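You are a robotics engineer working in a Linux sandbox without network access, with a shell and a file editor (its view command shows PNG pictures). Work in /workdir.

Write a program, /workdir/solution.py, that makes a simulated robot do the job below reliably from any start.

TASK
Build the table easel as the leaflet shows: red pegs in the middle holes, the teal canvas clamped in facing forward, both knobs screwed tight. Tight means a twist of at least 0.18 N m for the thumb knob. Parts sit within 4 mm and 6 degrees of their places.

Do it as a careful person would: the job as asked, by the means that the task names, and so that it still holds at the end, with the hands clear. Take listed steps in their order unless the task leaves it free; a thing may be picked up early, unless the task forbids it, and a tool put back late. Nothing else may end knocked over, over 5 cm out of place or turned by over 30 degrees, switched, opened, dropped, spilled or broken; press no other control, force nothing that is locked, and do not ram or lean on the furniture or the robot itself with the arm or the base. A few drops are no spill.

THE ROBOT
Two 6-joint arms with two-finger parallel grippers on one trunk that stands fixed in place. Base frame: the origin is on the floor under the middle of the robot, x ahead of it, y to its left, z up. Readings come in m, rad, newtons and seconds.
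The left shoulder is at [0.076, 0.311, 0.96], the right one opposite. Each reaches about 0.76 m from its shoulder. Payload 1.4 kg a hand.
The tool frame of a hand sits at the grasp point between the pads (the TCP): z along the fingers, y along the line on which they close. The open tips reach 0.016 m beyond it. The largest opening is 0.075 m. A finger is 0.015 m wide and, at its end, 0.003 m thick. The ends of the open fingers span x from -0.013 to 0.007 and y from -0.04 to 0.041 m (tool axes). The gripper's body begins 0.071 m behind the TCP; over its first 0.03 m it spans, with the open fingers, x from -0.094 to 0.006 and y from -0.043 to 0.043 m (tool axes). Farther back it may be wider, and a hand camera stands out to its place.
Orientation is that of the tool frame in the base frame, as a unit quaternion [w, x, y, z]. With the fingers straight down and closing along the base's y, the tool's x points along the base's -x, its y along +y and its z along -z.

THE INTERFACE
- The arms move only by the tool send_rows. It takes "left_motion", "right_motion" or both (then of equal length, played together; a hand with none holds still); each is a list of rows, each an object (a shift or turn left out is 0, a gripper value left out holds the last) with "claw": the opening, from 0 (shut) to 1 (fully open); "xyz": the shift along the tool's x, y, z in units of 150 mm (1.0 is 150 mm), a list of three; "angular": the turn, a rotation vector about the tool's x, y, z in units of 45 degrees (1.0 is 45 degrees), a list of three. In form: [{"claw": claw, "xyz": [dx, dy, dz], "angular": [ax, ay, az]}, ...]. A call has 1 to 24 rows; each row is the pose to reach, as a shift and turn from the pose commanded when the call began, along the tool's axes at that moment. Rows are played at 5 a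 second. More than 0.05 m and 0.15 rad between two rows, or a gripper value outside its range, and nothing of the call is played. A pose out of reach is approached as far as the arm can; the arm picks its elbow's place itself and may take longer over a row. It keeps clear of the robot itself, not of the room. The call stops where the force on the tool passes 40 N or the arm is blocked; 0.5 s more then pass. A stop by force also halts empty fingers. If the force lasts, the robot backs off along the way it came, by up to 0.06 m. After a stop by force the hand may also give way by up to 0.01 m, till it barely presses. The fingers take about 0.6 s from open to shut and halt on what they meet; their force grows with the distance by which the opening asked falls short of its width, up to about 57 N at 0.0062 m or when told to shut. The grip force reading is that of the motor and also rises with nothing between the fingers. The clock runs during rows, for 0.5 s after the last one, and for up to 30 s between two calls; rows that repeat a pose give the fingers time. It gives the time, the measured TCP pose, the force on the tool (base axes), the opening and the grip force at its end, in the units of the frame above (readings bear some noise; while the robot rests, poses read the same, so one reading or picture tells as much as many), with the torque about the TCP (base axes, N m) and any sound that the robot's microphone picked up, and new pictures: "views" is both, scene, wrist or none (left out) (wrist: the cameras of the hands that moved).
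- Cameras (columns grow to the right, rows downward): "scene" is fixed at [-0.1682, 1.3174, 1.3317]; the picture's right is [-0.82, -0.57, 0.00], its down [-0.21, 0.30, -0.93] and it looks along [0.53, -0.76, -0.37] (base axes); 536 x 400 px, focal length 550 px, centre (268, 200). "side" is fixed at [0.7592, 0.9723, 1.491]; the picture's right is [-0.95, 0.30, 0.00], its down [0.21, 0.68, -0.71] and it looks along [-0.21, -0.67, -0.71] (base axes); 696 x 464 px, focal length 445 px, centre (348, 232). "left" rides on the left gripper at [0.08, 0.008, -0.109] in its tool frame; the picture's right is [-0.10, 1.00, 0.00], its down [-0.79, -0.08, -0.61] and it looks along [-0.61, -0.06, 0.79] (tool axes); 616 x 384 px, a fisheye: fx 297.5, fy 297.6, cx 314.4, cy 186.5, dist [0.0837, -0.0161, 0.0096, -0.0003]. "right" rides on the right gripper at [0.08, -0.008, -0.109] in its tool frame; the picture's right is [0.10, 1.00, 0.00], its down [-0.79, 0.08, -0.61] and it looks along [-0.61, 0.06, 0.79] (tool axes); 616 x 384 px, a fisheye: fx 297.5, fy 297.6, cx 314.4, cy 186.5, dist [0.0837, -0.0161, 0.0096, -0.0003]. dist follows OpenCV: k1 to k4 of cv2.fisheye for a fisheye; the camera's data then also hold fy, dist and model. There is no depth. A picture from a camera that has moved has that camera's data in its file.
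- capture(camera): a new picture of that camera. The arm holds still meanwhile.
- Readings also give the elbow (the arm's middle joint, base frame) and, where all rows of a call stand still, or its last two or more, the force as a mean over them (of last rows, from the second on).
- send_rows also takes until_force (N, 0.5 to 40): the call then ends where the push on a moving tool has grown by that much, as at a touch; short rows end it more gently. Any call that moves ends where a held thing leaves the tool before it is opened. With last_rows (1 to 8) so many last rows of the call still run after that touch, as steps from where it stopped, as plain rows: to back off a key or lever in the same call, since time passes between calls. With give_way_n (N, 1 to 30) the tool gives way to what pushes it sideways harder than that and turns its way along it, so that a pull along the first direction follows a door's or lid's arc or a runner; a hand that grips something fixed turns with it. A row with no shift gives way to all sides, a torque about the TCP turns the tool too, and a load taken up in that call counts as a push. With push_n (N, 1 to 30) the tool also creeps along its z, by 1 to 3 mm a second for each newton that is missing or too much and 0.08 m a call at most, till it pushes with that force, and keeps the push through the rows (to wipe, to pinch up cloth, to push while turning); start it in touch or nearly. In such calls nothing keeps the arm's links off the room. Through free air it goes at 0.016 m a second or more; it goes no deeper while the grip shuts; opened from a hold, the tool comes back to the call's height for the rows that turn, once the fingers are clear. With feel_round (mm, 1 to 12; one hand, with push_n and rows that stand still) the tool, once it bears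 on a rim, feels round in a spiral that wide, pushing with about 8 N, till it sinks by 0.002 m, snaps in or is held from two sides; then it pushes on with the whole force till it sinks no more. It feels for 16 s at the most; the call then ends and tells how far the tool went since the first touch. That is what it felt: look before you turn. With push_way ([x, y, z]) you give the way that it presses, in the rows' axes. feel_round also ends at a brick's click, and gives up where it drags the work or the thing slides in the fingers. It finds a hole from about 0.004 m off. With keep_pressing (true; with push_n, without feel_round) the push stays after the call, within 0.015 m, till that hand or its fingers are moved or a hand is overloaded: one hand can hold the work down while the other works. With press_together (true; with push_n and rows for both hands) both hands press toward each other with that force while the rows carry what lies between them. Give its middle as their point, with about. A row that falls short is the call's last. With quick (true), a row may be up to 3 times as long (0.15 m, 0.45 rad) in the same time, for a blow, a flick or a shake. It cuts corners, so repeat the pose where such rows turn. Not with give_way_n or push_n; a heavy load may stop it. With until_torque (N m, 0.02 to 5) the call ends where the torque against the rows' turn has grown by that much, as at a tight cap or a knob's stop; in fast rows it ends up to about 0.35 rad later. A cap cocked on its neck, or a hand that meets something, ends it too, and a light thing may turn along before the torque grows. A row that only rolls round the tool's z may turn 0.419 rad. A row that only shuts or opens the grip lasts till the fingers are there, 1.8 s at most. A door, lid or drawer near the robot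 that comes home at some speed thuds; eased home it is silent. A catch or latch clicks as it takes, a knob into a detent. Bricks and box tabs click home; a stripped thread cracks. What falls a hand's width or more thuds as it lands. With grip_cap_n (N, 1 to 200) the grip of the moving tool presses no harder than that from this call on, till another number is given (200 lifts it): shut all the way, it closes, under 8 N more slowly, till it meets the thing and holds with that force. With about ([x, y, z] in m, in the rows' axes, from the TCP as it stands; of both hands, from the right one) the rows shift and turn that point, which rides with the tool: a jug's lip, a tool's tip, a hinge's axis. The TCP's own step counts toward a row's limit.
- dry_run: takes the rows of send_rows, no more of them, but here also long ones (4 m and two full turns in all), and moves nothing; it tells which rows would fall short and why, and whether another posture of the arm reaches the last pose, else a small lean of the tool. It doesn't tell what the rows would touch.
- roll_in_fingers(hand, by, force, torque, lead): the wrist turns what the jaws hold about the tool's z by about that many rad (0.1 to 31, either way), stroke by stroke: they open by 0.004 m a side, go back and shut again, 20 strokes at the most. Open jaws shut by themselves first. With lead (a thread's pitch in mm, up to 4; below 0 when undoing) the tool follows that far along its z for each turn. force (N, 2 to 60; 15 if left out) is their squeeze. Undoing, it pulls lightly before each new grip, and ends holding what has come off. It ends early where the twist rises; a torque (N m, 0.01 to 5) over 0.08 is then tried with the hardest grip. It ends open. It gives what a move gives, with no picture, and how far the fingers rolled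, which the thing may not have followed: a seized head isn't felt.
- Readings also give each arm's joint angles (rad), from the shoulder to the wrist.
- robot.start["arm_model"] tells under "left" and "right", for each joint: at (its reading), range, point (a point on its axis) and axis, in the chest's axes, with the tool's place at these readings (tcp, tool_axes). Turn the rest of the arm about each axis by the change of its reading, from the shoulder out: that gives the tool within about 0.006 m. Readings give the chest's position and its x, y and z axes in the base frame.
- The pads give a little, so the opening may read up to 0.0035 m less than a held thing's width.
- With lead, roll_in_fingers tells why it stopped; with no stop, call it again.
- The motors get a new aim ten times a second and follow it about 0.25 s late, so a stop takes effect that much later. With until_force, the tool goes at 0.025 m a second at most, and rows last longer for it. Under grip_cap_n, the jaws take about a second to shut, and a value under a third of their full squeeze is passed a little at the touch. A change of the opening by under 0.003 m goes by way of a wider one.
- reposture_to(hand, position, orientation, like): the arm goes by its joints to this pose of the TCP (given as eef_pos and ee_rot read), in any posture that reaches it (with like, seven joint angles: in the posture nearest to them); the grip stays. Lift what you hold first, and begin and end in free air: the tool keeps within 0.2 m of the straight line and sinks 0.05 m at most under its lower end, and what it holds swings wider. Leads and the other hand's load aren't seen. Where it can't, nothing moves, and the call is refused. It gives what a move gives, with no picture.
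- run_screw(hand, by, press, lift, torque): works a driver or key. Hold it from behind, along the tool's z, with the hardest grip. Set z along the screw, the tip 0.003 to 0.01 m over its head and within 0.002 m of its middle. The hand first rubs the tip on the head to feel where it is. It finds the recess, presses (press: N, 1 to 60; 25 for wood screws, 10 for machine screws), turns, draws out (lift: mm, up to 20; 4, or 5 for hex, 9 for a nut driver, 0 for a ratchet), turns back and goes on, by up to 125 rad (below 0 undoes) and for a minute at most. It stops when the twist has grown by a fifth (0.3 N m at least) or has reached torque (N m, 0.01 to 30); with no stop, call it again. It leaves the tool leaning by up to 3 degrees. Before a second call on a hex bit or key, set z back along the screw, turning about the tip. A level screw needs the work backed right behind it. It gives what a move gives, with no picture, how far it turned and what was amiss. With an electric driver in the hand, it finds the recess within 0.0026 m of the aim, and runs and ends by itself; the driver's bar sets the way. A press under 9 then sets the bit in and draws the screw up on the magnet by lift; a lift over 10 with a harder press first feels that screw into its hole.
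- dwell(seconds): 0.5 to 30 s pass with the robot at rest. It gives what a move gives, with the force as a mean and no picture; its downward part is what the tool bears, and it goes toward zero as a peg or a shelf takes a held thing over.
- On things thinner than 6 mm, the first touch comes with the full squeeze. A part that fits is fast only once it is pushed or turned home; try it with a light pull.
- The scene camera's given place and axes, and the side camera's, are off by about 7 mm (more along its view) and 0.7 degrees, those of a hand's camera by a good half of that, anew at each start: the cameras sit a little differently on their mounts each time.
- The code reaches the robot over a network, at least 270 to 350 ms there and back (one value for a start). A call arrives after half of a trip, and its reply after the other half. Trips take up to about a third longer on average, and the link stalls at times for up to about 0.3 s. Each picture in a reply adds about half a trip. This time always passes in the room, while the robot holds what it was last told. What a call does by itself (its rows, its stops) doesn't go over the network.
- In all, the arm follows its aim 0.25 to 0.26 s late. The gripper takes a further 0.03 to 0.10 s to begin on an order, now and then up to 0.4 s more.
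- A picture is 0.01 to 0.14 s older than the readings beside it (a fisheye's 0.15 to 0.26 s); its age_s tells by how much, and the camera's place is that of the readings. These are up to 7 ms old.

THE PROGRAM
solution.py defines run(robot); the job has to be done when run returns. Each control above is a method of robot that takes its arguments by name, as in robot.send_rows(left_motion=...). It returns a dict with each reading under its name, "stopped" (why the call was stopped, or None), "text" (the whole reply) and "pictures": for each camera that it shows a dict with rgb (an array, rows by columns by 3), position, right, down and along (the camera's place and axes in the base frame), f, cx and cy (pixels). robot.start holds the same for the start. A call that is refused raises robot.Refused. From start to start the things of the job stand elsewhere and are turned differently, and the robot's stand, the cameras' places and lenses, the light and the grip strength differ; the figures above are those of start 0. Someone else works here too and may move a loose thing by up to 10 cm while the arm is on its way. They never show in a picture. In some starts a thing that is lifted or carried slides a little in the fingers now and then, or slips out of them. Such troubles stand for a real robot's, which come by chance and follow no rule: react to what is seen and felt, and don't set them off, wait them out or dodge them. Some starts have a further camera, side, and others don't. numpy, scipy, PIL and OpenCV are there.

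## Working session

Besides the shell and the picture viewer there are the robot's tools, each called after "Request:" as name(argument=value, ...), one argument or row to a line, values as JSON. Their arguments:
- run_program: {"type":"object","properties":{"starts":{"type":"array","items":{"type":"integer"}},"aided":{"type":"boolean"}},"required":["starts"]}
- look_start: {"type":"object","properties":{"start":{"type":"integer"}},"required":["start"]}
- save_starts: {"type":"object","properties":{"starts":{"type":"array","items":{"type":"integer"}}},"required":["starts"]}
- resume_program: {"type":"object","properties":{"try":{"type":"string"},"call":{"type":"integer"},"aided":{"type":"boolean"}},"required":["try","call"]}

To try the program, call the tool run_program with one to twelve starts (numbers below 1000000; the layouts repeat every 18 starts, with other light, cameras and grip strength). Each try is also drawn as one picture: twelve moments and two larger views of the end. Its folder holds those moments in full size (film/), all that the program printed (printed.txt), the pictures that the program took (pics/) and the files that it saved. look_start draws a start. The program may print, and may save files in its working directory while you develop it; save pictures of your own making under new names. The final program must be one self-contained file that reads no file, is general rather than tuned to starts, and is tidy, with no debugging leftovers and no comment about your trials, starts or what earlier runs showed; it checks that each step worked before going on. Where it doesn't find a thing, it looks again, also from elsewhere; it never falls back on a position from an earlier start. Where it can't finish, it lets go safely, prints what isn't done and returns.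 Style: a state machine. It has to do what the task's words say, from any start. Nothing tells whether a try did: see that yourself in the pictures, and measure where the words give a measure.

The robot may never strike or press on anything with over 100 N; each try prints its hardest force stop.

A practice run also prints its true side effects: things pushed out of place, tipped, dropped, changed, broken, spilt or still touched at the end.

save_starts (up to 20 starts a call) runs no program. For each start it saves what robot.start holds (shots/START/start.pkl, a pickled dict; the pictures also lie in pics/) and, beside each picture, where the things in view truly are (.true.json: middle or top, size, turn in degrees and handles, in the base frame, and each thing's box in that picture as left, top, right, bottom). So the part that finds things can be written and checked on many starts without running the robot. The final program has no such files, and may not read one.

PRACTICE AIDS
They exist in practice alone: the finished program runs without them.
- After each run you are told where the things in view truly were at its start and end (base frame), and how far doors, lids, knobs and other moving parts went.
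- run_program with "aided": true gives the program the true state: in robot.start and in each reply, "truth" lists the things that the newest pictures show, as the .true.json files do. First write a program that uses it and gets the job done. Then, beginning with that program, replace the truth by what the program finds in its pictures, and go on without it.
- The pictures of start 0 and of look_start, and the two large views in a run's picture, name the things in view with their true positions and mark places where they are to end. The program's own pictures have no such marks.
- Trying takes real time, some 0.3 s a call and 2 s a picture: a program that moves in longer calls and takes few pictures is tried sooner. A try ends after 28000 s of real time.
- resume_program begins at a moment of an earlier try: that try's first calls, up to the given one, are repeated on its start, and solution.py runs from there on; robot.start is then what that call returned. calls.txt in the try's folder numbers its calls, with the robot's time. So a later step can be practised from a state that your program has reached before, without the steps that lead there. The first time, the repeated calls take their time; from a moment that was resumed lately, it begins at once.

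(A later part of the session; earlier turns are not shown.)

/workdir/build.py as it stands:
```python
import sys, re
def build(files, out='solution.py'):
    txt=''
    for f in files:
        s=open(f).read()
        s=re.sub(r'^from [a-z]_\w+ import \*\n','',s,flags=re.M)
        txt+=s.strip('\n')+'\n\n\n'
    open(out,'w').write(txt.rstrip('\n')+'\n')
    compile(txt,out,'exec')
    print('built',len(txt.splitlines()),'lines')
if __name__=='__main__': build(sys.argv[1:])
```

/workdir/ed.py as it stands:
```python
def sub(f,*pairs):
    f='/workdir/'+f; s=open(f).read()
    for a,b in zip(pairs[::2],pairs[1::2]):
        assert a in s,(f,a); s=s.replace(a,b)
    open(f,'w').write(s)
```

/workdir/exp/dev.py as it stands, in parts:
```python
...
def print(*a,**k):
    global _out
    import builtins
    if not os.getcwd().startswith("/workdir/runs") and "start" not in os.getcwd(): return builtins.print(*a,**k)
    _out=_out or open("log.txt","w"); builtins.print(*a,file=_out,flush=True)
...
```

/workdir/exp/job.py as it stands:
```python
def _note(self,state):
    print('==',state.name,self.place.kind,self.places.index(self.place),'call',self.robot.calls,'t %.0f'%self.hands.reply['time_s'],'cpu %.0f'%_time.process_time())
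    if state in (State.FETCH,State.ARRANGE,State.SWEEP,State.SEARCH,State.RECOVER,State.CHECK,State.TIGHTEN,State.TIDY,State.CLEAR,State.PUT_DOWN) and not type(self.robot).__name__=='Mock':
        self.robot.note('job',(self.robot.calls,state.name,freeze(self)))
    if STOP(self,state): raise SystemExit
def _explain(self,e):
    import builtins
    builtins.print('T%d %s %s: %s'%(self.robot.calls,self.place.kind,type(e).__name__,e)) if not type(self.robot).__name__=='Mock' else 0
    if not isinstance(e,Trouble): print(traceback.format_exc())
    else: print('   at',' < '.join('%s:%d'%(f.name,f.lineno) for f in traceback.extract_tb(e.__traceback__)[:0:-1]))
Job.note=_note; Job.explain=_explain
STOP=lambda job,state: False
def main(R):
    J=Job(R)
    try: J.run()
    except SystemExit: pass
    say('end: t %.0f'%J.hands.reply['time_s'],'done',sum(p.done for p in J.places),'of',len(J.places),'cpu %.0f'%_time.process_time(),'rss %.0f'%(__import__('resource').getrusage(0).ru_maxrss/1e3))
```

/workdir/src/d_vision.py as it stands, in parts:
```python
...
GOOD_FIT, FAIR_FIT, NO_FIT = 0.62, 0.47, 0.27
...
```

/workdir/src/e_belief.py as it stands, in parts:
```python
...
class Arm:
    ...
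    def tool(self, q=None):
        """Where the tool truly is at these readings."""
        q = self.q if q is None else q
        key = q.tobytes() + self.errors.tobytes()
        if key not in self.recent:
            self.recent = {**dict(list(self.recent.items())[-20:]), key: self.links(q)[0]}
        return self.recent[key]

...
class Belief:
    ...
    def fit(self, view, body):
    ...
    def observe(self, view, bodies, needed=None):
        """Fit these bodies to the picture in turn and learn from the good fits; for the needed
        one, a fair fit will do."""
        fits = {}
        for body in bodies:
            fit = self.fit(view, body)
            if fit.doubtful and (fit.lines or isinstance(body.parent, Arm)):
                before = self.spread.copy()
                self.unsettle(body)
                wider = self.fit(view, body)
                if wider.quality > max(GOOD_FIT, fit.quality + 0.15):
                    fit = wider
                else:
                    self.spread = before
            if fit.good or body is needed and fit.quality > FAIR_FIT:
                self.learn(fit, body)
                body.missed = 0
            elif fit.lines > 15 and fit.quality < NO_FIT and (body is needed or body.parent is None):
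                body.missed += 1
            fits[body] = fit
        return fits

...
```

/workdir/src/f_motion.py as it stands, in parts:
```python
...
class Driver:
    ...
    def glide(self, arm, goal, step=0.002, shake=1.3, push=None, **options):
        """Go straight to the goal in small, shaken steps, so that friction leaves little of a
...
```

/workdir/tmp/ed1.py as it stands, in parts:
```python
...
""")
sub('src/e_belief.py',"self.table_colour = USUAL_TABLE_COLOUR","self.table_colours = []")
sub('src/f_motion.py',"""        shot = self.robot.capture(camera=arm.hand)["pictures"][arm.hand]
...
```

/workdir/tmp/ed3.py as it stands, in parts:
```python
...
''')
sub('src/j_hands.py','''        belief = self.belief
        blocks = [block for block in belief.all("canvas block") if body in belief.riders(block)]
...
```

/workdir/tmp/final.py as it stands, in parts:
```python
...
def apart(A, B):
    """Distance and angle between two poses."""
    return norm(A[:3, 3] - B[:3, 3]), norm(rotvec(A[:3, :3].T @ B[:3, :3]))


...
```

```bash
cd /workdir && cat src/k_fitting.py
```

```text
from j_hands import *

# ---------------------------------------------------------------- fitting a part into its place

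GAP = 0.006
RINGS = (0.0015, 0.0025, 0.0035, 0.0045, 0.002, 0.003)

# How far past its entry a part has to get to be surely in, and the force that takes it in.
ENTERING = {"upright": (0.008, 2.0), "peg": (0.008, 1.2), "ledge": (0.036, 0.4), "clamp": (0.036, 0.4),
            "rail": (0.007, 0.8), "knob": (0.002, 0.6), "cup": (0.006, 0.6)}


def misplacement(body, place):
    """How far a part on the easel is from its place: its middle's shift along the place's axes,
    and its angle."""
    E = inv(place.local) @ body.local
    E = E @ nearest_spin(body.kind, inv(E))
    return apply(E, body.shape.middle) - body.shape.middle, norm(rotvec(E))


def is_astray(body, place):
    return body.kind == "peg" and norm(misplacement(body, place)[0][:2]) > 0.012


def nearest_spin(kind, T):
    """Of the turns that leave a part the same, the one nearest to T."""
    if kind in ROUND:
        return turn(EZ, np.arctan2(T[1, 0] - T[0, 1], T[0, 0] + T[1, 1]))
    return min(SPINS[kind], key=lambda spin: norm(rotvec(inv(spin) @ T)))


class Fitting:
    """A part on its way into its place. Its depth is how far it still has to go."""

    def __init__(self, hands, body, place):
        self.hands, self.belief, self.body, self.place = hands, hands.belief, body, place
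        self.foot, self.arm, self.watcher = hands.belief.foot, None, None
        self.spin, self.beside, self.entered, self.clear = np.eye(4), np.zeros(3), False, place.entry + GAP
        self.uprights = sorted((b for b in self.belief.all("upright") if b.parent is self.foot and b is not body),
                               key=lambda b: abs(b.local[0, 3] - place.local[0, 3]))

    def axis_at(self, depth):
        """The place's frame at this depth, following the ledge or the uprights as they truly stand."""
        T = self.foot.pose @ off(self.place.local, depth)
        if self.body.kind == "cup":
            return self.belief.all("ledge")[0].pose @ shift(np.sign(self.place.local[0, 3]) * CUP_X, -0.001, depth)
        if self.body.kind in THREADED + ("peg", "knob"):
            errors = []
            for upright in self.uprights[:1 + (self.body.kind in THREADED)]:
                ideal = self.foot.pose @ BAR @ shift(np.sign(upright.local[0, 3]) * POST_X, 0, -MORTISE_DEPTH)
                level = min(apply(inv(ideal), T[:3, 3])[2], STUD_END) * EZ
                errors.append(apply(upright.pose, level) - apply(ideal, level))
            T = moved(T, np.mean(errors, axis=0))
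        return T

    def part_at(self, depth):
        return self.axis_at(depth) @ self.spin

    def tool_at(self, depth):
        return moved(self.part_at(depth), self.axes() @ self.beside) @ inv(self.body.local)

    def axes(self):
        return (self.foot.pose @ self.place.local)[:3, :3]

    def depth(self):
        return (inv(self.axis_at(0)) @ self.body.pose)[2, 3]

    def tips(self):
        """The points of the part that meet the easel first."""
        if self.body.kind in THREADED:
            return [apply(inv(self.place.local @ self.spin) @ BAR, (s * POST_X, 0, 0)) * vec(1, 1, 0) for s in BOTH]
        return [vec(0, 0, -0.02 * (self.body.kind == "peg"))]

    def misses(self):
        """How far those points are beside their way, along the place's axes."""
        tips = self.tips()
        return (apply(self.body.pose, tips) - apply(self.part_at(self.depth()), tips)) @ self.axes() * vec(1, 1, 0)

    def leeway(self):
        return np.clip(self.misses().mean(0), -0.004, 0.004)

    def push(self, force):
        return -force * self.axes()[:, 2], apply(self.body.local, np.mean(self.tips(), axis=0))

    def is_on_its_way(self):
        return np.abs(self.misses()).max() < 0.0075

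    def look(self):
        """Look with the hand's own camera and with the watcher's. If they keep seeing the easel
        at different places, the watcher is heeded no more."""
        fits = [self.hands.look(self.arm, self.body)]
        for arm in (self.watcher, self.arm) if self.watcher else ():
            before = self.axis_at(0)
            fits.append(self.hands.look(arm, self.body))
            if apart(before, self.axis_at(0))[0] < 0.007:
                return fits
        self.watcher = None
        return fits

    def recheck(self):
        """Look again after a touch. Once the part is in, the easel guides it better than the
        pictures do."""
        self.belief.loosen(self.foot, BUMPED)
        self.belief.loosen(self.body, IN_HAND * 0.7, self.arm.tool())
        self.look()
        print("seen", delta(self.part_at(0), self.body.pose), tr(self.hands.robot.last, self.body.kind))  #D
        if self.entered:
            self.beside = self.leeway()

    def get_watched(self, depth):
        other = self.hands.other(self.arm)
        mate = {"upright": [self.foot], "cup": self.belief.all("ledge")}.get(self.body.kind, self.uprights)[0]
        lines = [self.tool_at(d) for d in np.linspace(0, self.clear, 4)] if self.body.parent is self.arm else []
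        self.watcher = None
        if self.hands.watch(other, apply(self.part_at(depth), self.tips()), [self.body, mate], lines):
            self.watcher = other
            self.hands.look(other, self.body)

    def look_over(self, doubt=ON_EASEL):
        """Look at the part on the easel with each hand's camera."""
        self.belief.loosen(self.body, doubt, self.body.pose)
        for arm in self.hands.arms.values():
            self.hands.views_of(arm, [self.foot, self.body], self.body.middle, 1)

    def at_entry(self):
        return self.depth() < self.place.entry + HOVER and np.abs(self.misses()).max() < 0.015

    def choose_spin(self):
        holds = self.hands.planner.fittings(self.body, self.place, -0.0012, arms=[self.arm],
                                            choices=[self.hands.as_held(self.body).grasp])
        if not holds:
            raise Trouble(f"the {self.body.kind} cannot go into its place as it is held")
        self.spin = holds[0].spin

    def approach(self):
        self.arm = self.body.parent
        self.choose_spin()
        self.hands.go(self.arm, self.tool_at(self.place.entry + HOVER), speed=0.12)
        self.belief.loosen(self.body, IN_HAND / 2, self.arm.tool())
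        self.hands.look(self.arm, self.body)
        self.get_watched(self.place.entry)

    def line_up(self):
        for _ in range(3):
            self.hands.hover(self.arm, self.tool_at(self.clear))
            if max(fit.quality for fit in self.look()) < NO_FIT:
                raise Trouble(f"the {self.body.kind} does not sit in the fingers as it did")
            if self.foot.missed >= LOST:
                raise Trouble("the easel is not where it was")
            print("lined", delta(self.part_at(self.place.entry), self.body.pose), "bias", self.arm.bias * 1e3)  #D
            miss = np.linalg.norm(self.misses() - self.beside, axis=1).max()
            if miss < 0.0018 and abs(self.depth() - self.clear) < 0.003:
                return
        if miss > 0.0075:
            raise Trouble(f"the {self.body.kind} stays {miss * 1000:.0f} mm beside its way in")

    def circle(self, radius, force):
        """Rub the part lightly round its aim, so that it drops in where the hole truly is."""
        angles = np.arange(12) * 2 * np.pi / 10
        tool = self.tool_at(self.place.entry - 0.003)
        Q = self.arm.solve(np.array([moved(tool, self.axes() @ vec(np.cos(a), np.sin(a), 0) * radius)
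                                     for a in angles]))[0]
        self.hands.play(self.arm, shaken(Q + give(self.arm, Q, *self.push(force)), np.full(len(Q), 1.4)))
        print(" ring %.1f" % (radius * 1e3), delta(self.part_at(0), self.body.pose))  #D

    def advance(self, goal, force, stride=0.005, patience=4):
        """Work the part in to this depth in short pushes, so that the soft wrist cannot cant it;
        shake harder while it sticks. Tells whether it got there."""
        stalls, least = 0, stride
        while stalls < patience:
            before = self.depth()
            aim = max(before - stride, goal - 0.002)
            self.hands.glide(self.arm, self.tool_at(aim), 0.003, 1.4 + 0.4 * stalls, self.push(force))
            print(" adv %.1f" % (aim * 1e3), delta(self.part_at(0), self.body.pose))  #D
            if self.depth() < goal + 0.0005:
                return True
            stalls = stalls + 1 if before - self.depth() < 0.0012 else 0
            stride = min(stride * 1.6, 0.02) if self.depth() < aim + 0.002 else least
        return False

    def feel_way_in(self):
        """Come down on the entry and search round it. Tells whether the part went in."""
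        entry, (bite, force) = self.place.entry, ENTERING[self.body.kind]
        self.hands.glide(self.arm, self.tool_at(entry - 0.003), 0.002, push=self.push(force / 2))
        print(" in", delta(self.part_at(0), self.body.pose))  #D
        for radius in (0,) + RINGS:
            if radius:
                self.circle(radius, force)
            if self.depth() < entry - 0.002 or not radius:
                self.beside = self.leeway() * bool(radius)
                self.advance(entry - bite, force, 0.004, 2)
                if self.depth() < entry - min(0.75 * bite, 0.012):
                    self.recheck()
                    return self.depth() < entry - 0.7 * bite and self.is_on_its_way()
                self.beside = np.zeros(3)
        return False

    def enter(self):
        for attempt in range(5):
            self.beside = np.zeros(3)
            if attempt % 2:
                self.get_watched(self.place.entry)
            self.line_up()
            if self.feel_way_in():
                self.entered, self.beside = True, self.leeway()
                print("  entered", self.body.kind, attempt, self.beside[:2] * 1e3)  #D
                return
            self.back_out(self.clear)
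            self.belief.loosen(self.foot, BUMPED)
            self.belief.loosen(self.body, IN_HAND * 0.7, self.arm.tool())
        raise Trouble(f"the {self.body.kind} does not go into its place")

    def back_out(self, depth):
        """Draw the part straight back to this depth."""
        self.arm.aim, self.entered = self.arm.q, False
        way = max(depth - self.depth(), 0) * self.axes()[:, 2]
        self.hands.glide(self.arm, moved(self.arm.tool(), way), 0.003)

    def push_home(self, harder=0.0):
        force = harder + (1.5 if self.body.kind in ("upright", "peg") else 0.2)
        if self.depth() > 0.05:
            self.advance(self.depth() - 0.03, force)
            self.recheck()
        for extra in (0.0, 1.0, 2.5):
            self.advance(self.place.drop - 0.001, force + extra, patience=3)
            self.recheck()
            if self.depth() < -0.0055 or self.body.kind == "peg" and not self.is_on_its_way():
                if self.place.body is None or self.body.kind == "peg":
                    self.back_out(self.clear)
                raise Trouble(f"the {self.body.kind} meets nothing at its place")
            if self.depth() < self.place.drop + 0.0015:
                return

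    def resting(self):
        """Where the part will rest once it is let go, and the doubt about that."""
        depth = max(self.depth() - 0.7 * self.place.drop, 0.0)
        spin = nearest_spin(self.body.kind, inv(self.axis_at(0)) @ self.body.pose)
        sag = 0.05 if self.body.kind in THREADED else 0.015
        return self.axis_at(depth) @ spin, (0.0015, 0.0015, 0.0015 + min(depth, 0.005), sag, 0.015, 0.01)

    def release(self):
        """Let go of the part on the easel, take the hand away and see where the part rests."""
        hands, body, belief = self.hands, self.body, self.belief
        T, doubt = self.resting()
        hands.let_go(body, self.foot, T, np.zeros(6))
        self.place.body, body.missed = body, 1
        hands.withdraw(self.arm, self.axes()[:, 2] if body.kind == "canvas" else EZ)
        belief.loosen(body, doubt, body.pose)
        belief.loosen(self.foot, BUMPED)
        self.look()
        print("released", delta(self.part_at(0), body.pose), tr(hands.robot.last, body.kind), tr(hands.robot.last, "foot"))  #D

    def install(self):
        """Bring the held part to its place, put it in and take the hand away."""
        self.approach()
        self.enter()
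        self.push_home()
        self.release()

    def holds_from(self, way, choices=None, ignored=()):
        holds = self.hands.planner.holds_along(self.body, pick_path(self.body.pose, way), 0.0008, choices, ignored=ignored)
        for hold in holds:
            hold.way = way
        return holds

    def holds_in_place(self, ignored=()):
        """The ways, best first, to get at the part where it sits on the easel."""
        return self.holds_from(self.axes()[:, 2], ignored=ignored)

    def best_hold(self):
        for hold in self.holds_in_place():
            return hold
        raise Unsuited(f"no hand can get at the {self.body.kind} to push it home")

    def regrip(self):
        hold = self.best_hold()
        self.arm, self.entered = hold.arm, True
        self.hands.grip(self.body, hold)
        self.spin = nearest_spin(self.body.kind, inv(self.axis_at(0)) @ self.body.pose)
        self.get_watched(self.depth())

    def reseat(self):
        """Take hold again of a part that is not quite home, and push it home; a peg in the
        wrong hole comes out first."""
        astray = is_astray(self.body, self.place)
        self.regrip()
        if astray:
            self.back_out(self.clear)
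            self.enter()
        self.recheck()
        self.push_home(1.0)
        self.release()


class Pressing(Fitting):
    """Pushes a peg that has crept out under the ledge back in with the shut fingertips, and a
    little upward, so that the ledge's weight does not cant it."""

    def look_over(self):
        """Look under the ledge. The peg counts as out unless the pictures show that it is in."""
        peg, belief = self.body, self.belief
        belief.put(peg, self.foot, self.axis_at(-0.007) @ turn(EX, rad(4)) @ shift(0, 0, 0.011), np.zeros(6))
        belief.loosen(peg, (0.0005, 0.0005, 0.004, 0.02, 0.02, 0), peg.pose)
        for arm in self.hands.arms.values():
            self.hands.views_of(arm, [self.uprights[0], peg], apply(peg.pose, (0, -0.003, 0.009)), 1)
        peg.missed = 0

    def holds_in_place(self, ignored=()):
        return self.hands.planner.fittings(self.body, self.place, ignored=ignored)

    def reseat(self):
        hands, hold = self.hands, self.best_hold()
        arm, tool = hold.arm, hold.T
        print("  poke", arm.hand, POKES.index(hold.grasp), "%.2f %.1f" % (hold.worth, hold.gap * 1e3), tr(hands.robot.last, "peg"))  #D
        hands.go(arm, self.axis_at(self.place.entry + HOVER) @ tool, speed=0.12, opening=0.0)
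        for depth in (0.028, 0.022):
            hands.look(arm, self.foot)
            hands.hover(arm, self.axis_at(depth) @ tool)
        try:
            for depth, force in ((0.004, 0.0), (-POKE_GAP, 2.0), (-POKE_GAP - 0.003, 3.0)):
                push = self.axes() @ vec(0, 0.5, -1) * force, TIP_REACH * EZ
                hands.glide(arm, self.axis_at(depth) @ tool, 0.001, 1.5, push)
                print(" poked", delta(self.axis_at(-POKE_GAP) @ tool, arm.tool()), tr(hands.robot.last, "peg"), tr(hands.robot.last, "foot"))  #D
        finally:
            self.belief.loosen(self.foot, 3 * BUMPED)
            hands.glide(arm, self.axis_at(self.place.entry + HOVER) @ tool, 0.003)
        hands.look(arm, self.foot)
        self.body.missed = 1


class Leaning(Fitting):
    """Stands the canvas on the ledge, midway between the lip and the uprights, and leans it back."""

    STANCE = shift(0, -0.0025, 0) @ turn(EX, -rad(1.5))

    def tips(self):
        return [vec(s * CANVAS_X, 0, 0) for s in BOTH]

    def depth(self):
        return apply(inv(self.axis_at(0)) @ self.body.pose, self.tips())[:, 2].max()

    def leeway(self):
        return np.zeros(3)

    def look_over(self, doubt=ON_EASEL):
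        """Once the clamp is down and the rail is on, the canvas can only have slid sideways."""
        if self.belief.all("rail")[0].parent is self.foot:
            aside, doubt = misplacement(self.body, self.place)[0][0], (0.003, 0.001, 0.0005, 0.01, 0.003, 0.01)
            self.belief.put(self.body, self.foot, self.axis_at(-0.0007) @ shift(aside, 0.0005, 0), np.zeros(6))
        super().look_over(doubt)

    def enter(self):
        """Lower the canvas. While it lands on the lip, its far end is turned more to the uprights;
        while it lands to one side, it is aimed more to the other."""
        side = np.sign(inv(self.body.local)[0, 3])
        near, landings = shift(side * CANVAS_X, 0, 0), 0
        for attempt in range(6):
            swing = turn(EZ, -side * rad(0.5 + 0.8 * landings))
            self.spin = shift(0, 0.001 * landings, 0) @ near @ swing @ inv(near) @ self.STANCE
            if not self.watcher or attempt == 3:
                self.get_watched(self.place.entry)
            self.line_up()
            self.hands.glide(self.arm, self.tool_at(-0.0025), 0.002, push=self.push(0.3))
            if self.depth() > 0.001:
                self.advance(0.0, 0.5, 0.003, 2)
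            self.recheck()
            aside = self.misses()[0, 0]
            if self.depth() < 0.002 and abs(aside) < 0.0013 + 0.0003 * attempt:
                self.entered = True
                return
            landings += self.depth() >= 0.002
            self.beside = np.clip(self.beside - 0.6 * aside * EX, -0.003, 0.003)
            self.back_out(self.clear)
        raise Trouble("the canvas does not come down behind the ledge's lip")

    def push_home(self, harder=0.0):
        """The canvas needs no push."""

    def resting(self):
        return self.body.pose, (0.001, 0.002, 0.001, 0.04, 0.01, 0.015)

    def holds_in_place(self, ignored=()):
        """The hand comes from the side, to a strip that stands out beside an upright."""
        aside, holds = misplacement(self.body, self.place)[0][0], []
        for side in BOTH:
            inset = min(aside * side, 0)
            choices = [Grasp(shift(-side * inset, 0, 0) @ g.T, g.width, g.cost - 40 * inset)
                       for g in GRASPS["canvas"] if g.T[0, 3] * side > 0]
            holds += self.holds_from(side * self.body.pose[:3, 0], choices, ignored)
        return sorted(holds, key=lambda hold: -hold.worth)

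    def reseat(self):
        """Take hold of the canvas again and stand it anew."""
        self.regrip()
        if self.belief.all("clamp")[0].parent is self.foot:
            self.clear = 0.003
        self.back_out(self.clear)
        self.enter()
        self.release()
```

```bash
cd /workdir && cat > tmp/u1.py <<'E'
import re,glob
for d in sorted(glob.glob('runs/026_*')):
    st='';n=0;bad=[]
    for l in open(d+'/log.txt'):
        if l.startswith('=='): st=l.split()[1:4]
        if l.startswith('  look') and st and st[1]!='upright':
            n+=1
            u=[(float(a),int(b)) for a,b in re.findall(r'upr ([\d.]+)/(\d+)',l)]
            f=[(float(a),int(b)) for a,b in re.findall(r'foo ([\d.]+)/(\d+)',l)]
            if any(q<0.27 and k>30 for q,k in u): bad.append((l.split()[2],st[0],st[1],u,f))
    print(d,n,len(bad))
    for b in bad[:8]: print('   ',b)
E
python3 tmp/u1.py
```

```text
runs/026_start148 211 0
runs/026_start158 283 34
    ('344', 'FIT', 'ledge', [(0.04, 73), (0.02, 123)], [(0.15, 45)])
    ('345', 'FIT', 'ledge', [(0.04, 73), (0.02, 123)], [(0.15, 43)])
    ('348', 'FIT', 'ledge', [(0.0, 56), (0.03, 117)], [(0.14, 35)])
    ('349', 'FIT', 'ledge', [(0.0, 56), (0.03, 116)], [(0.09, 36)])
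    ('352', 'FIT', 'ledge', [(0.0, 55), (0.03, 119)], [(0.12, 36)])
    ('353', 'FIT', 'ledge', [(0.0, 53), (0.03, 120)], [(0.12, 35)])
    ('356', 'FIT', 'ledge', [(0.0, 51), (0.03, 120)], [(0.03, 28)])
    ('357', 'FIT', 'ledge', [(0.0, 50), (0.03, 120)], [(0.03, 28)])
runs/026_start159 249 3
    ('1235', 'ARRANGE', 'cup', [(0.0, 65)], [(0.12, 188)])
    ('1236', 'ARRANGE', 'cup', [(0.0, 65)], [(0.14, 186)])
    ('1248', 'SEARCH', 'cup', [(0.01, 33), (0.0, 4)], [(0.06, 114)])
runs/026_start160 157 0
runs/026_start161 183 0
runs/026_start162 218 0
runs/026_start165 207 0
runs/026_start167 75 0
runs/026_start168 180 3
    ('755', 'SEARCH', 'peg', [(0.04, 39), (0.21, 11)], [(0.09, 123)])
    ('757', 'SEARCH', 'peg', [(0.1, 35)], [(0.13, 117)])
    ('758', 'SEARCH', 'peg', [(0.1, 35)], [(0.11, 116)])
runs/026_start170 50 0
runs/026_start172 244 1
    ('375', 'FIT', 'clamp', [(0.22, 21), (0.25, 31)], [(0.82, 5)])
runs/026_start174 244 0
```

```bash
cd /workdir && export OMP_NUM_THREADS=1 OPENBLAS_NUM_THREADS=1 && python3 - <<'E'
from ed import sub
sub('src/e_belief.py',
"""                if wider.quality > max(GOOD_FIT, fit.quality + 0.15):
""",
"""                moves_easel = body.kind == "upright" and isinstance(body.parent, Body) and wider.lines < 45
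                if wider.quality > max(0.85 if moves_easel else GOOD_FIT, fit.quality + 0.15):
""")
sub('src/j_hands.py',
"""        for _ in range(3):
            self.glide(arm, body.pose @ tool, 0.004)
            miss = apart(arm.tool(), body.pose @ tool)[0]
            if miss < 0.002:
                break
""",
"""        for move, allowed in ((self.glide, 0.002), (self.glide, 0.002), (self.hover, 0.004), (self.hover, 0.004), (self.glide, 0)):
            move(arm, body.pose @ tool, 0.004)
            miss = apart(arm.tool(), body.pose @ tool)[0]
            if miss < allowed:
                break
""")
E
grep -n "grip miss" runs/026_*/log.txt | awk -F'[][]' '{split($2,a," "); d=sqrt(a[1]^2+a[2]^2+a[3]^2); if (d>3.5) print $0, d}' | head -40; cat dry.py | head -60
```

```text
runs/026_start148/log.txt:626:  grip miss [   3.7    0.2    0.8    0.2    0.3   -0.2] 3.79078
runs/026_start158/log.txt:155:  grip miss [   3.0   -1.2    1.8    0.0    0.4   -0.0] 3.69865
runs/026_start158/log.txt:887:  grip miss [  -3.0    0.9   -1.9    0.2   -0.3   -0.5] 3.66333
runs/026_start158/log.txt:920:  grip miss [  -2.2    1.0   -2.6    0.1   -0.2   -0.4] 3.54965
runs/026_start158/log.txt:940:  grip miss [  -3.1    0.8   -2.1    0.1   -0.3   -0.3] 3.82884
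runs/026_start158/log.txt:950:  grip miss [  -3.4    0.2   -2.0    0.4   -0.2   -0.5] 3.94968
runs/026_start158/log.txt:957:  grip miss [  -2.7    1.6   -2.2    0.3    0.0   -0.1] 3.83275
runs/026_start158/log.txt:1260:  grip miss [   0.4    3.4    1.8    0.1    0.0    0.2] 3.86782
runs/026_start159/log.txt:620:  grip miss [   5.2   -0.2   -0.5   -0.1   -0.1    0.1] 5.22781
runs/026_start159/log.txt:1182:  grip miss [   4.0   -0.6    1.1   -0.2    0.3    0.2] 4.19166
runs/026_start161/log.txt:376:  grip miss [   2.5   -3.2    1.5    0.4    0.1   -0.4] 4.32897
runs/026_start161/log.txt:746:  grip miss [   7.2   -1.7    1.8   -0.0    0.8   -0.1] 7.6138
runs/026_start165/log.txt:449:  grip miss [   3.4    1.5    0.5   -0.2    0.3    0.6] 3.74967
runs/026_start165/log.txt:933:  grip miss [   4.3   -0.3   -1.8    0.1    0.3    0.1] 4.67119
runs/026_start168/log.txt:261:  grip miss [   3.5    2.0    0.5   -0.1    0.2   -0.4] 4.06202
runs/026_start174/log.txt:202:  grip miss [   3.2    1.4    0.6   -0.0    0.1   -0.1] 3.54401
runs/026_start174/log.txt:249:  grip miss [  -1.5    3.8   -1.8   -0.2    0.2   -0.3] 4.4643
runs/026_start174/log.txt:305:  grip miss [   1.0    3.7    1.6   -0.2   -0.1    0.1] 4.15331
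runs/026_start174/log.txt:478:  grip miss [   5.0    4.7    0.7   -0.2    0.2    0.7] 6.89783
runs/026_start174/log.txt:488:  grip miss [   5.0    4.2    0.7   -0.4    0.3    0.4] 6.56734
runs/026_start174/log.txt:531:  grip miss [   4.7    4.1    0.4   -0.1    0.1    0.1] 6.2498
runs/026_start174/log.txt:571:  grip miss [   1.6    3.1    0.3    0.1    0.1    0.3] 3.50143
runs/026_start174/log.txt:824:  grip miss [   2.9    2.2    1.5    0.1    0.1   -0.3] 3.937
runs/026_start174/log.txt:955:  grip miss [   3.0    1.6    2.9   -0.0    0.3   -0.2] 4.46878
runs/026_start174/log.txt:991:  grip miss [   3.1   -2.1    5.5    0.4    0.3   -0.1] 6.65357
runs/026_start174/log.txt:1002:  grip miss [  -0.6   -1.0    4.0    0.2    0.1   -0.1] 4.16653
runs/026_start174/log.txt:1015:  grip miss [  -4.5   -1.7    2.3    0.3   -0.1    0.5] 5.33198
# dry run of the whole job on true layouts, with a kinematic robot and perfect sight
exec(open('/workdir/sv.py').read().replace('exec(open("/workdir/dev.py").read())',open('/workdir/mock.py').read()))
exec(open('/workdir/exp/job.py').read())
import sys,types
Mock.mock=1
class OK: quality=1.0; lines=50
def look(self,arm,needed=None):
    self.views[arm]=types.SimpleNamespace(q=arm.q)
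    if needed: needed.missed=0
    return OK
give=lambda arm,Q,*a: 0*np.array(Q)
Hands.look=look
_close=Hands.close_on
def close_on(self,body,arm,tool,width,skew=0.0):
    self.robot.width=lambda h:width-0.001; _close(self,body,arm,tool,width,skew); self.robot.width=lambda h:0.0
Hands.close_on=close_on
_tk=Screwing.turn_knob
def turn_knob(self,depth,speed):
    a,_=_tk(self,depth,speed); return (0.1,True) if depth<0.0002 and self.body.parent is self.foot else (a,False)
Screwing.turn_knob=turn_knob
_adv=Screwing.advance
Screwing.advance=lambda self,goal,*a:_adv(self,max(goal,0.004),*a)
Pressing.look_over=lambda self:setattr(self.body,'missed',0)
def dry(s,until=None):
    global STOP
    st=pickle.load(open('/workdir/shots/0/start.pkl','rb')); R=Mock(st); R.width=lambda h:0.0; J=Job(R); B=J.belief; layout(s,B)
    J.count['surveyed']=1
    Job.survey=lambda s:State.CHOOSE
    for a in J.arms.values(): J.hands.park(a)
    def STOP(j,st):
        if st in (State.FETCH,State.TIDY) and not j.count['saved',j.place,st]:
            j.count['saved',j.place,st]=1; r=j.robot; j.robot=j.hands.robot=None
            open('/workdir/tmp/job%d_%s%d.pkl'%(s,st.name[0],j.places.index(j.place)),'wb').write(freeze((j,r.T,r.open))); j.robot=j.hands.robot=r
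        return until(j,st) if until else j.count['troubles',j.place]>4 or j.count['steps',j.place]>45
    try: J.run()
    except SystemExit: pass
    return J
def back(name):
    global STOP
    st=pickle.load(open('/workdir/shots/0/start.pkl','rb')); R=Mock(st); R.width=lambda h:0.0
    J,R.T,R.open=thaw(open('/workdir/tmp/job%s.pkl'%name,'rb').read()); J.robot=J.hands.robot=R; return J
def go_on(J,until,state=None):
    global STOP
    STOP=until; Job.survey=lambda s:state or State.CHOOSE
    try: J.run()
    except SystemExit: pass
np.set_printoptions(precision=1,suppress=True,linewidth=200,formatter={'float':lambda x:'%6.1f'%x})
def hs(H,n=6): return [(h.arm.hand[0],next((i for G in GRASPS.values() for i,g in enumerate(G) if g is h.grasp),-1),round(float(h.worth),2),round(float(h.gap)*1e3,1),round(np.degrees(h.skew))) for h in H[:n]]
if __name__=='__main__':
    np.set_printoptions(precision=1,suppress=True,linewidth=200,formatter={'float':lambda x:'%6.1f'%x})
    for s in map(int,sys.argv[1:]):
        _p=print; f=open('/workdir/tmp/dry%d.txt'%s,'w'); import builtins
        print=lambda *a,**k: builtins.print(*a,file=f,flush=True)
        t=_time.process_time(); J=dry(s); print=_p
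        L=open('/workdir/tmp/dry%d.txt'%s).read().splitlines()
        cnt=lambda w:sum(l.startswith(w) for l in L)
        print(s,'cpu %.0f robot %.0f'%(_time.process_time()-t,J.robot.t),'push',cnt('  push '),'slide',cnt('  slide'),'clear',cnt('  clear'),'take',cnt('  take'),'troubles',cnt('Trouble'),L[-1],flush=True)
```

```bash
cd /workdir && export OMP_NUM_THREADS=1 OPENBLAS_NUM_THREADS=1 && python3 - <<'E'
from ed import sub
sub('src/j_hands.py',
"((self.glide, 0.002), (self.glide, 0.002), (self.hover, 0.004), (self.hover, 0.004), (self.glide, 0))",
"((self.glide, 0.002), (self.hover, 0.002), (self.hover, 0.004), (self.glide, 0.0))")
E
cp -r src old/src18; cat b.sh; cat exp/stop2.py; cat final.py; (timeout 170 python3 dry.py 4 14 > tmp/d1.txt 2>&1 & timeout 170 python3 dry.py 16 5 > tmp/d2.txt 2>&1; wait); cat tmp/d1.txt tmp/d2.txt
```

```text
#!/bin/bash
cd /workdir; python3 build.py src/*.py exp/logger.py exp/dev.py exp/job.py $@
_T0=_time.time()
STOP=lambda job,state: _time.time()-_T0>4200 or sum(v for k,v in job.count.items() if k[0]=='troubles')>14
import glob,re,sys
txt=''
for f in sorted(glob.glob('/workdir/src/*.py'),key=lambda f:f.replace('_',' ')):
    s=re.sub(r'^from [a-z]+_\w+ import \*\n','',open(f).read(),flags=re.M)
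    s=''.join(l for l in s.splitlines(True) if not l.rstrip().endswith('#D'))
    txt+=s.strip('\n')+'\n\n\n'
txt=txt.rstrip('\n')+'\n'; out=sys.argv[1] if len(sys.argv)>1 else '/workdir/solution.py'
compile(txt,out,'exec'); open(out,'w').write(txt); print(out,len(txt.splitlines()),'lines')
4 cpu 86 robot 1109 push 1 slide 3 clear 0 take 16 troubles 1 The easel is built.
14 cpu 58 robot 1142 push 2 slide 2 clear 1 take 16 troubles 0 The easel is built.
16 cpu 67 robot 1248 push 2 slide 2 clear 0 take 17 troubles 0 The easel is built.
5 cpu 75 robot 1076 push 0 slide 2 clear 2 take 15 troubles 1 The easel is built.
```

```bash
cd /workdir && grep -h Trouble tmp/dry4.txt tmp/dry5.txt; sed -i 's/>4200/>3700/' exp/stop2.py && ./b.sh exp/stop2.py
```

```text
Trouble while trying to pick up the next part: no hand can bring the ledge to its place
Trouble while trying to pick up the next part: no hand can bring the ledge to its place
built 4012 lines
```

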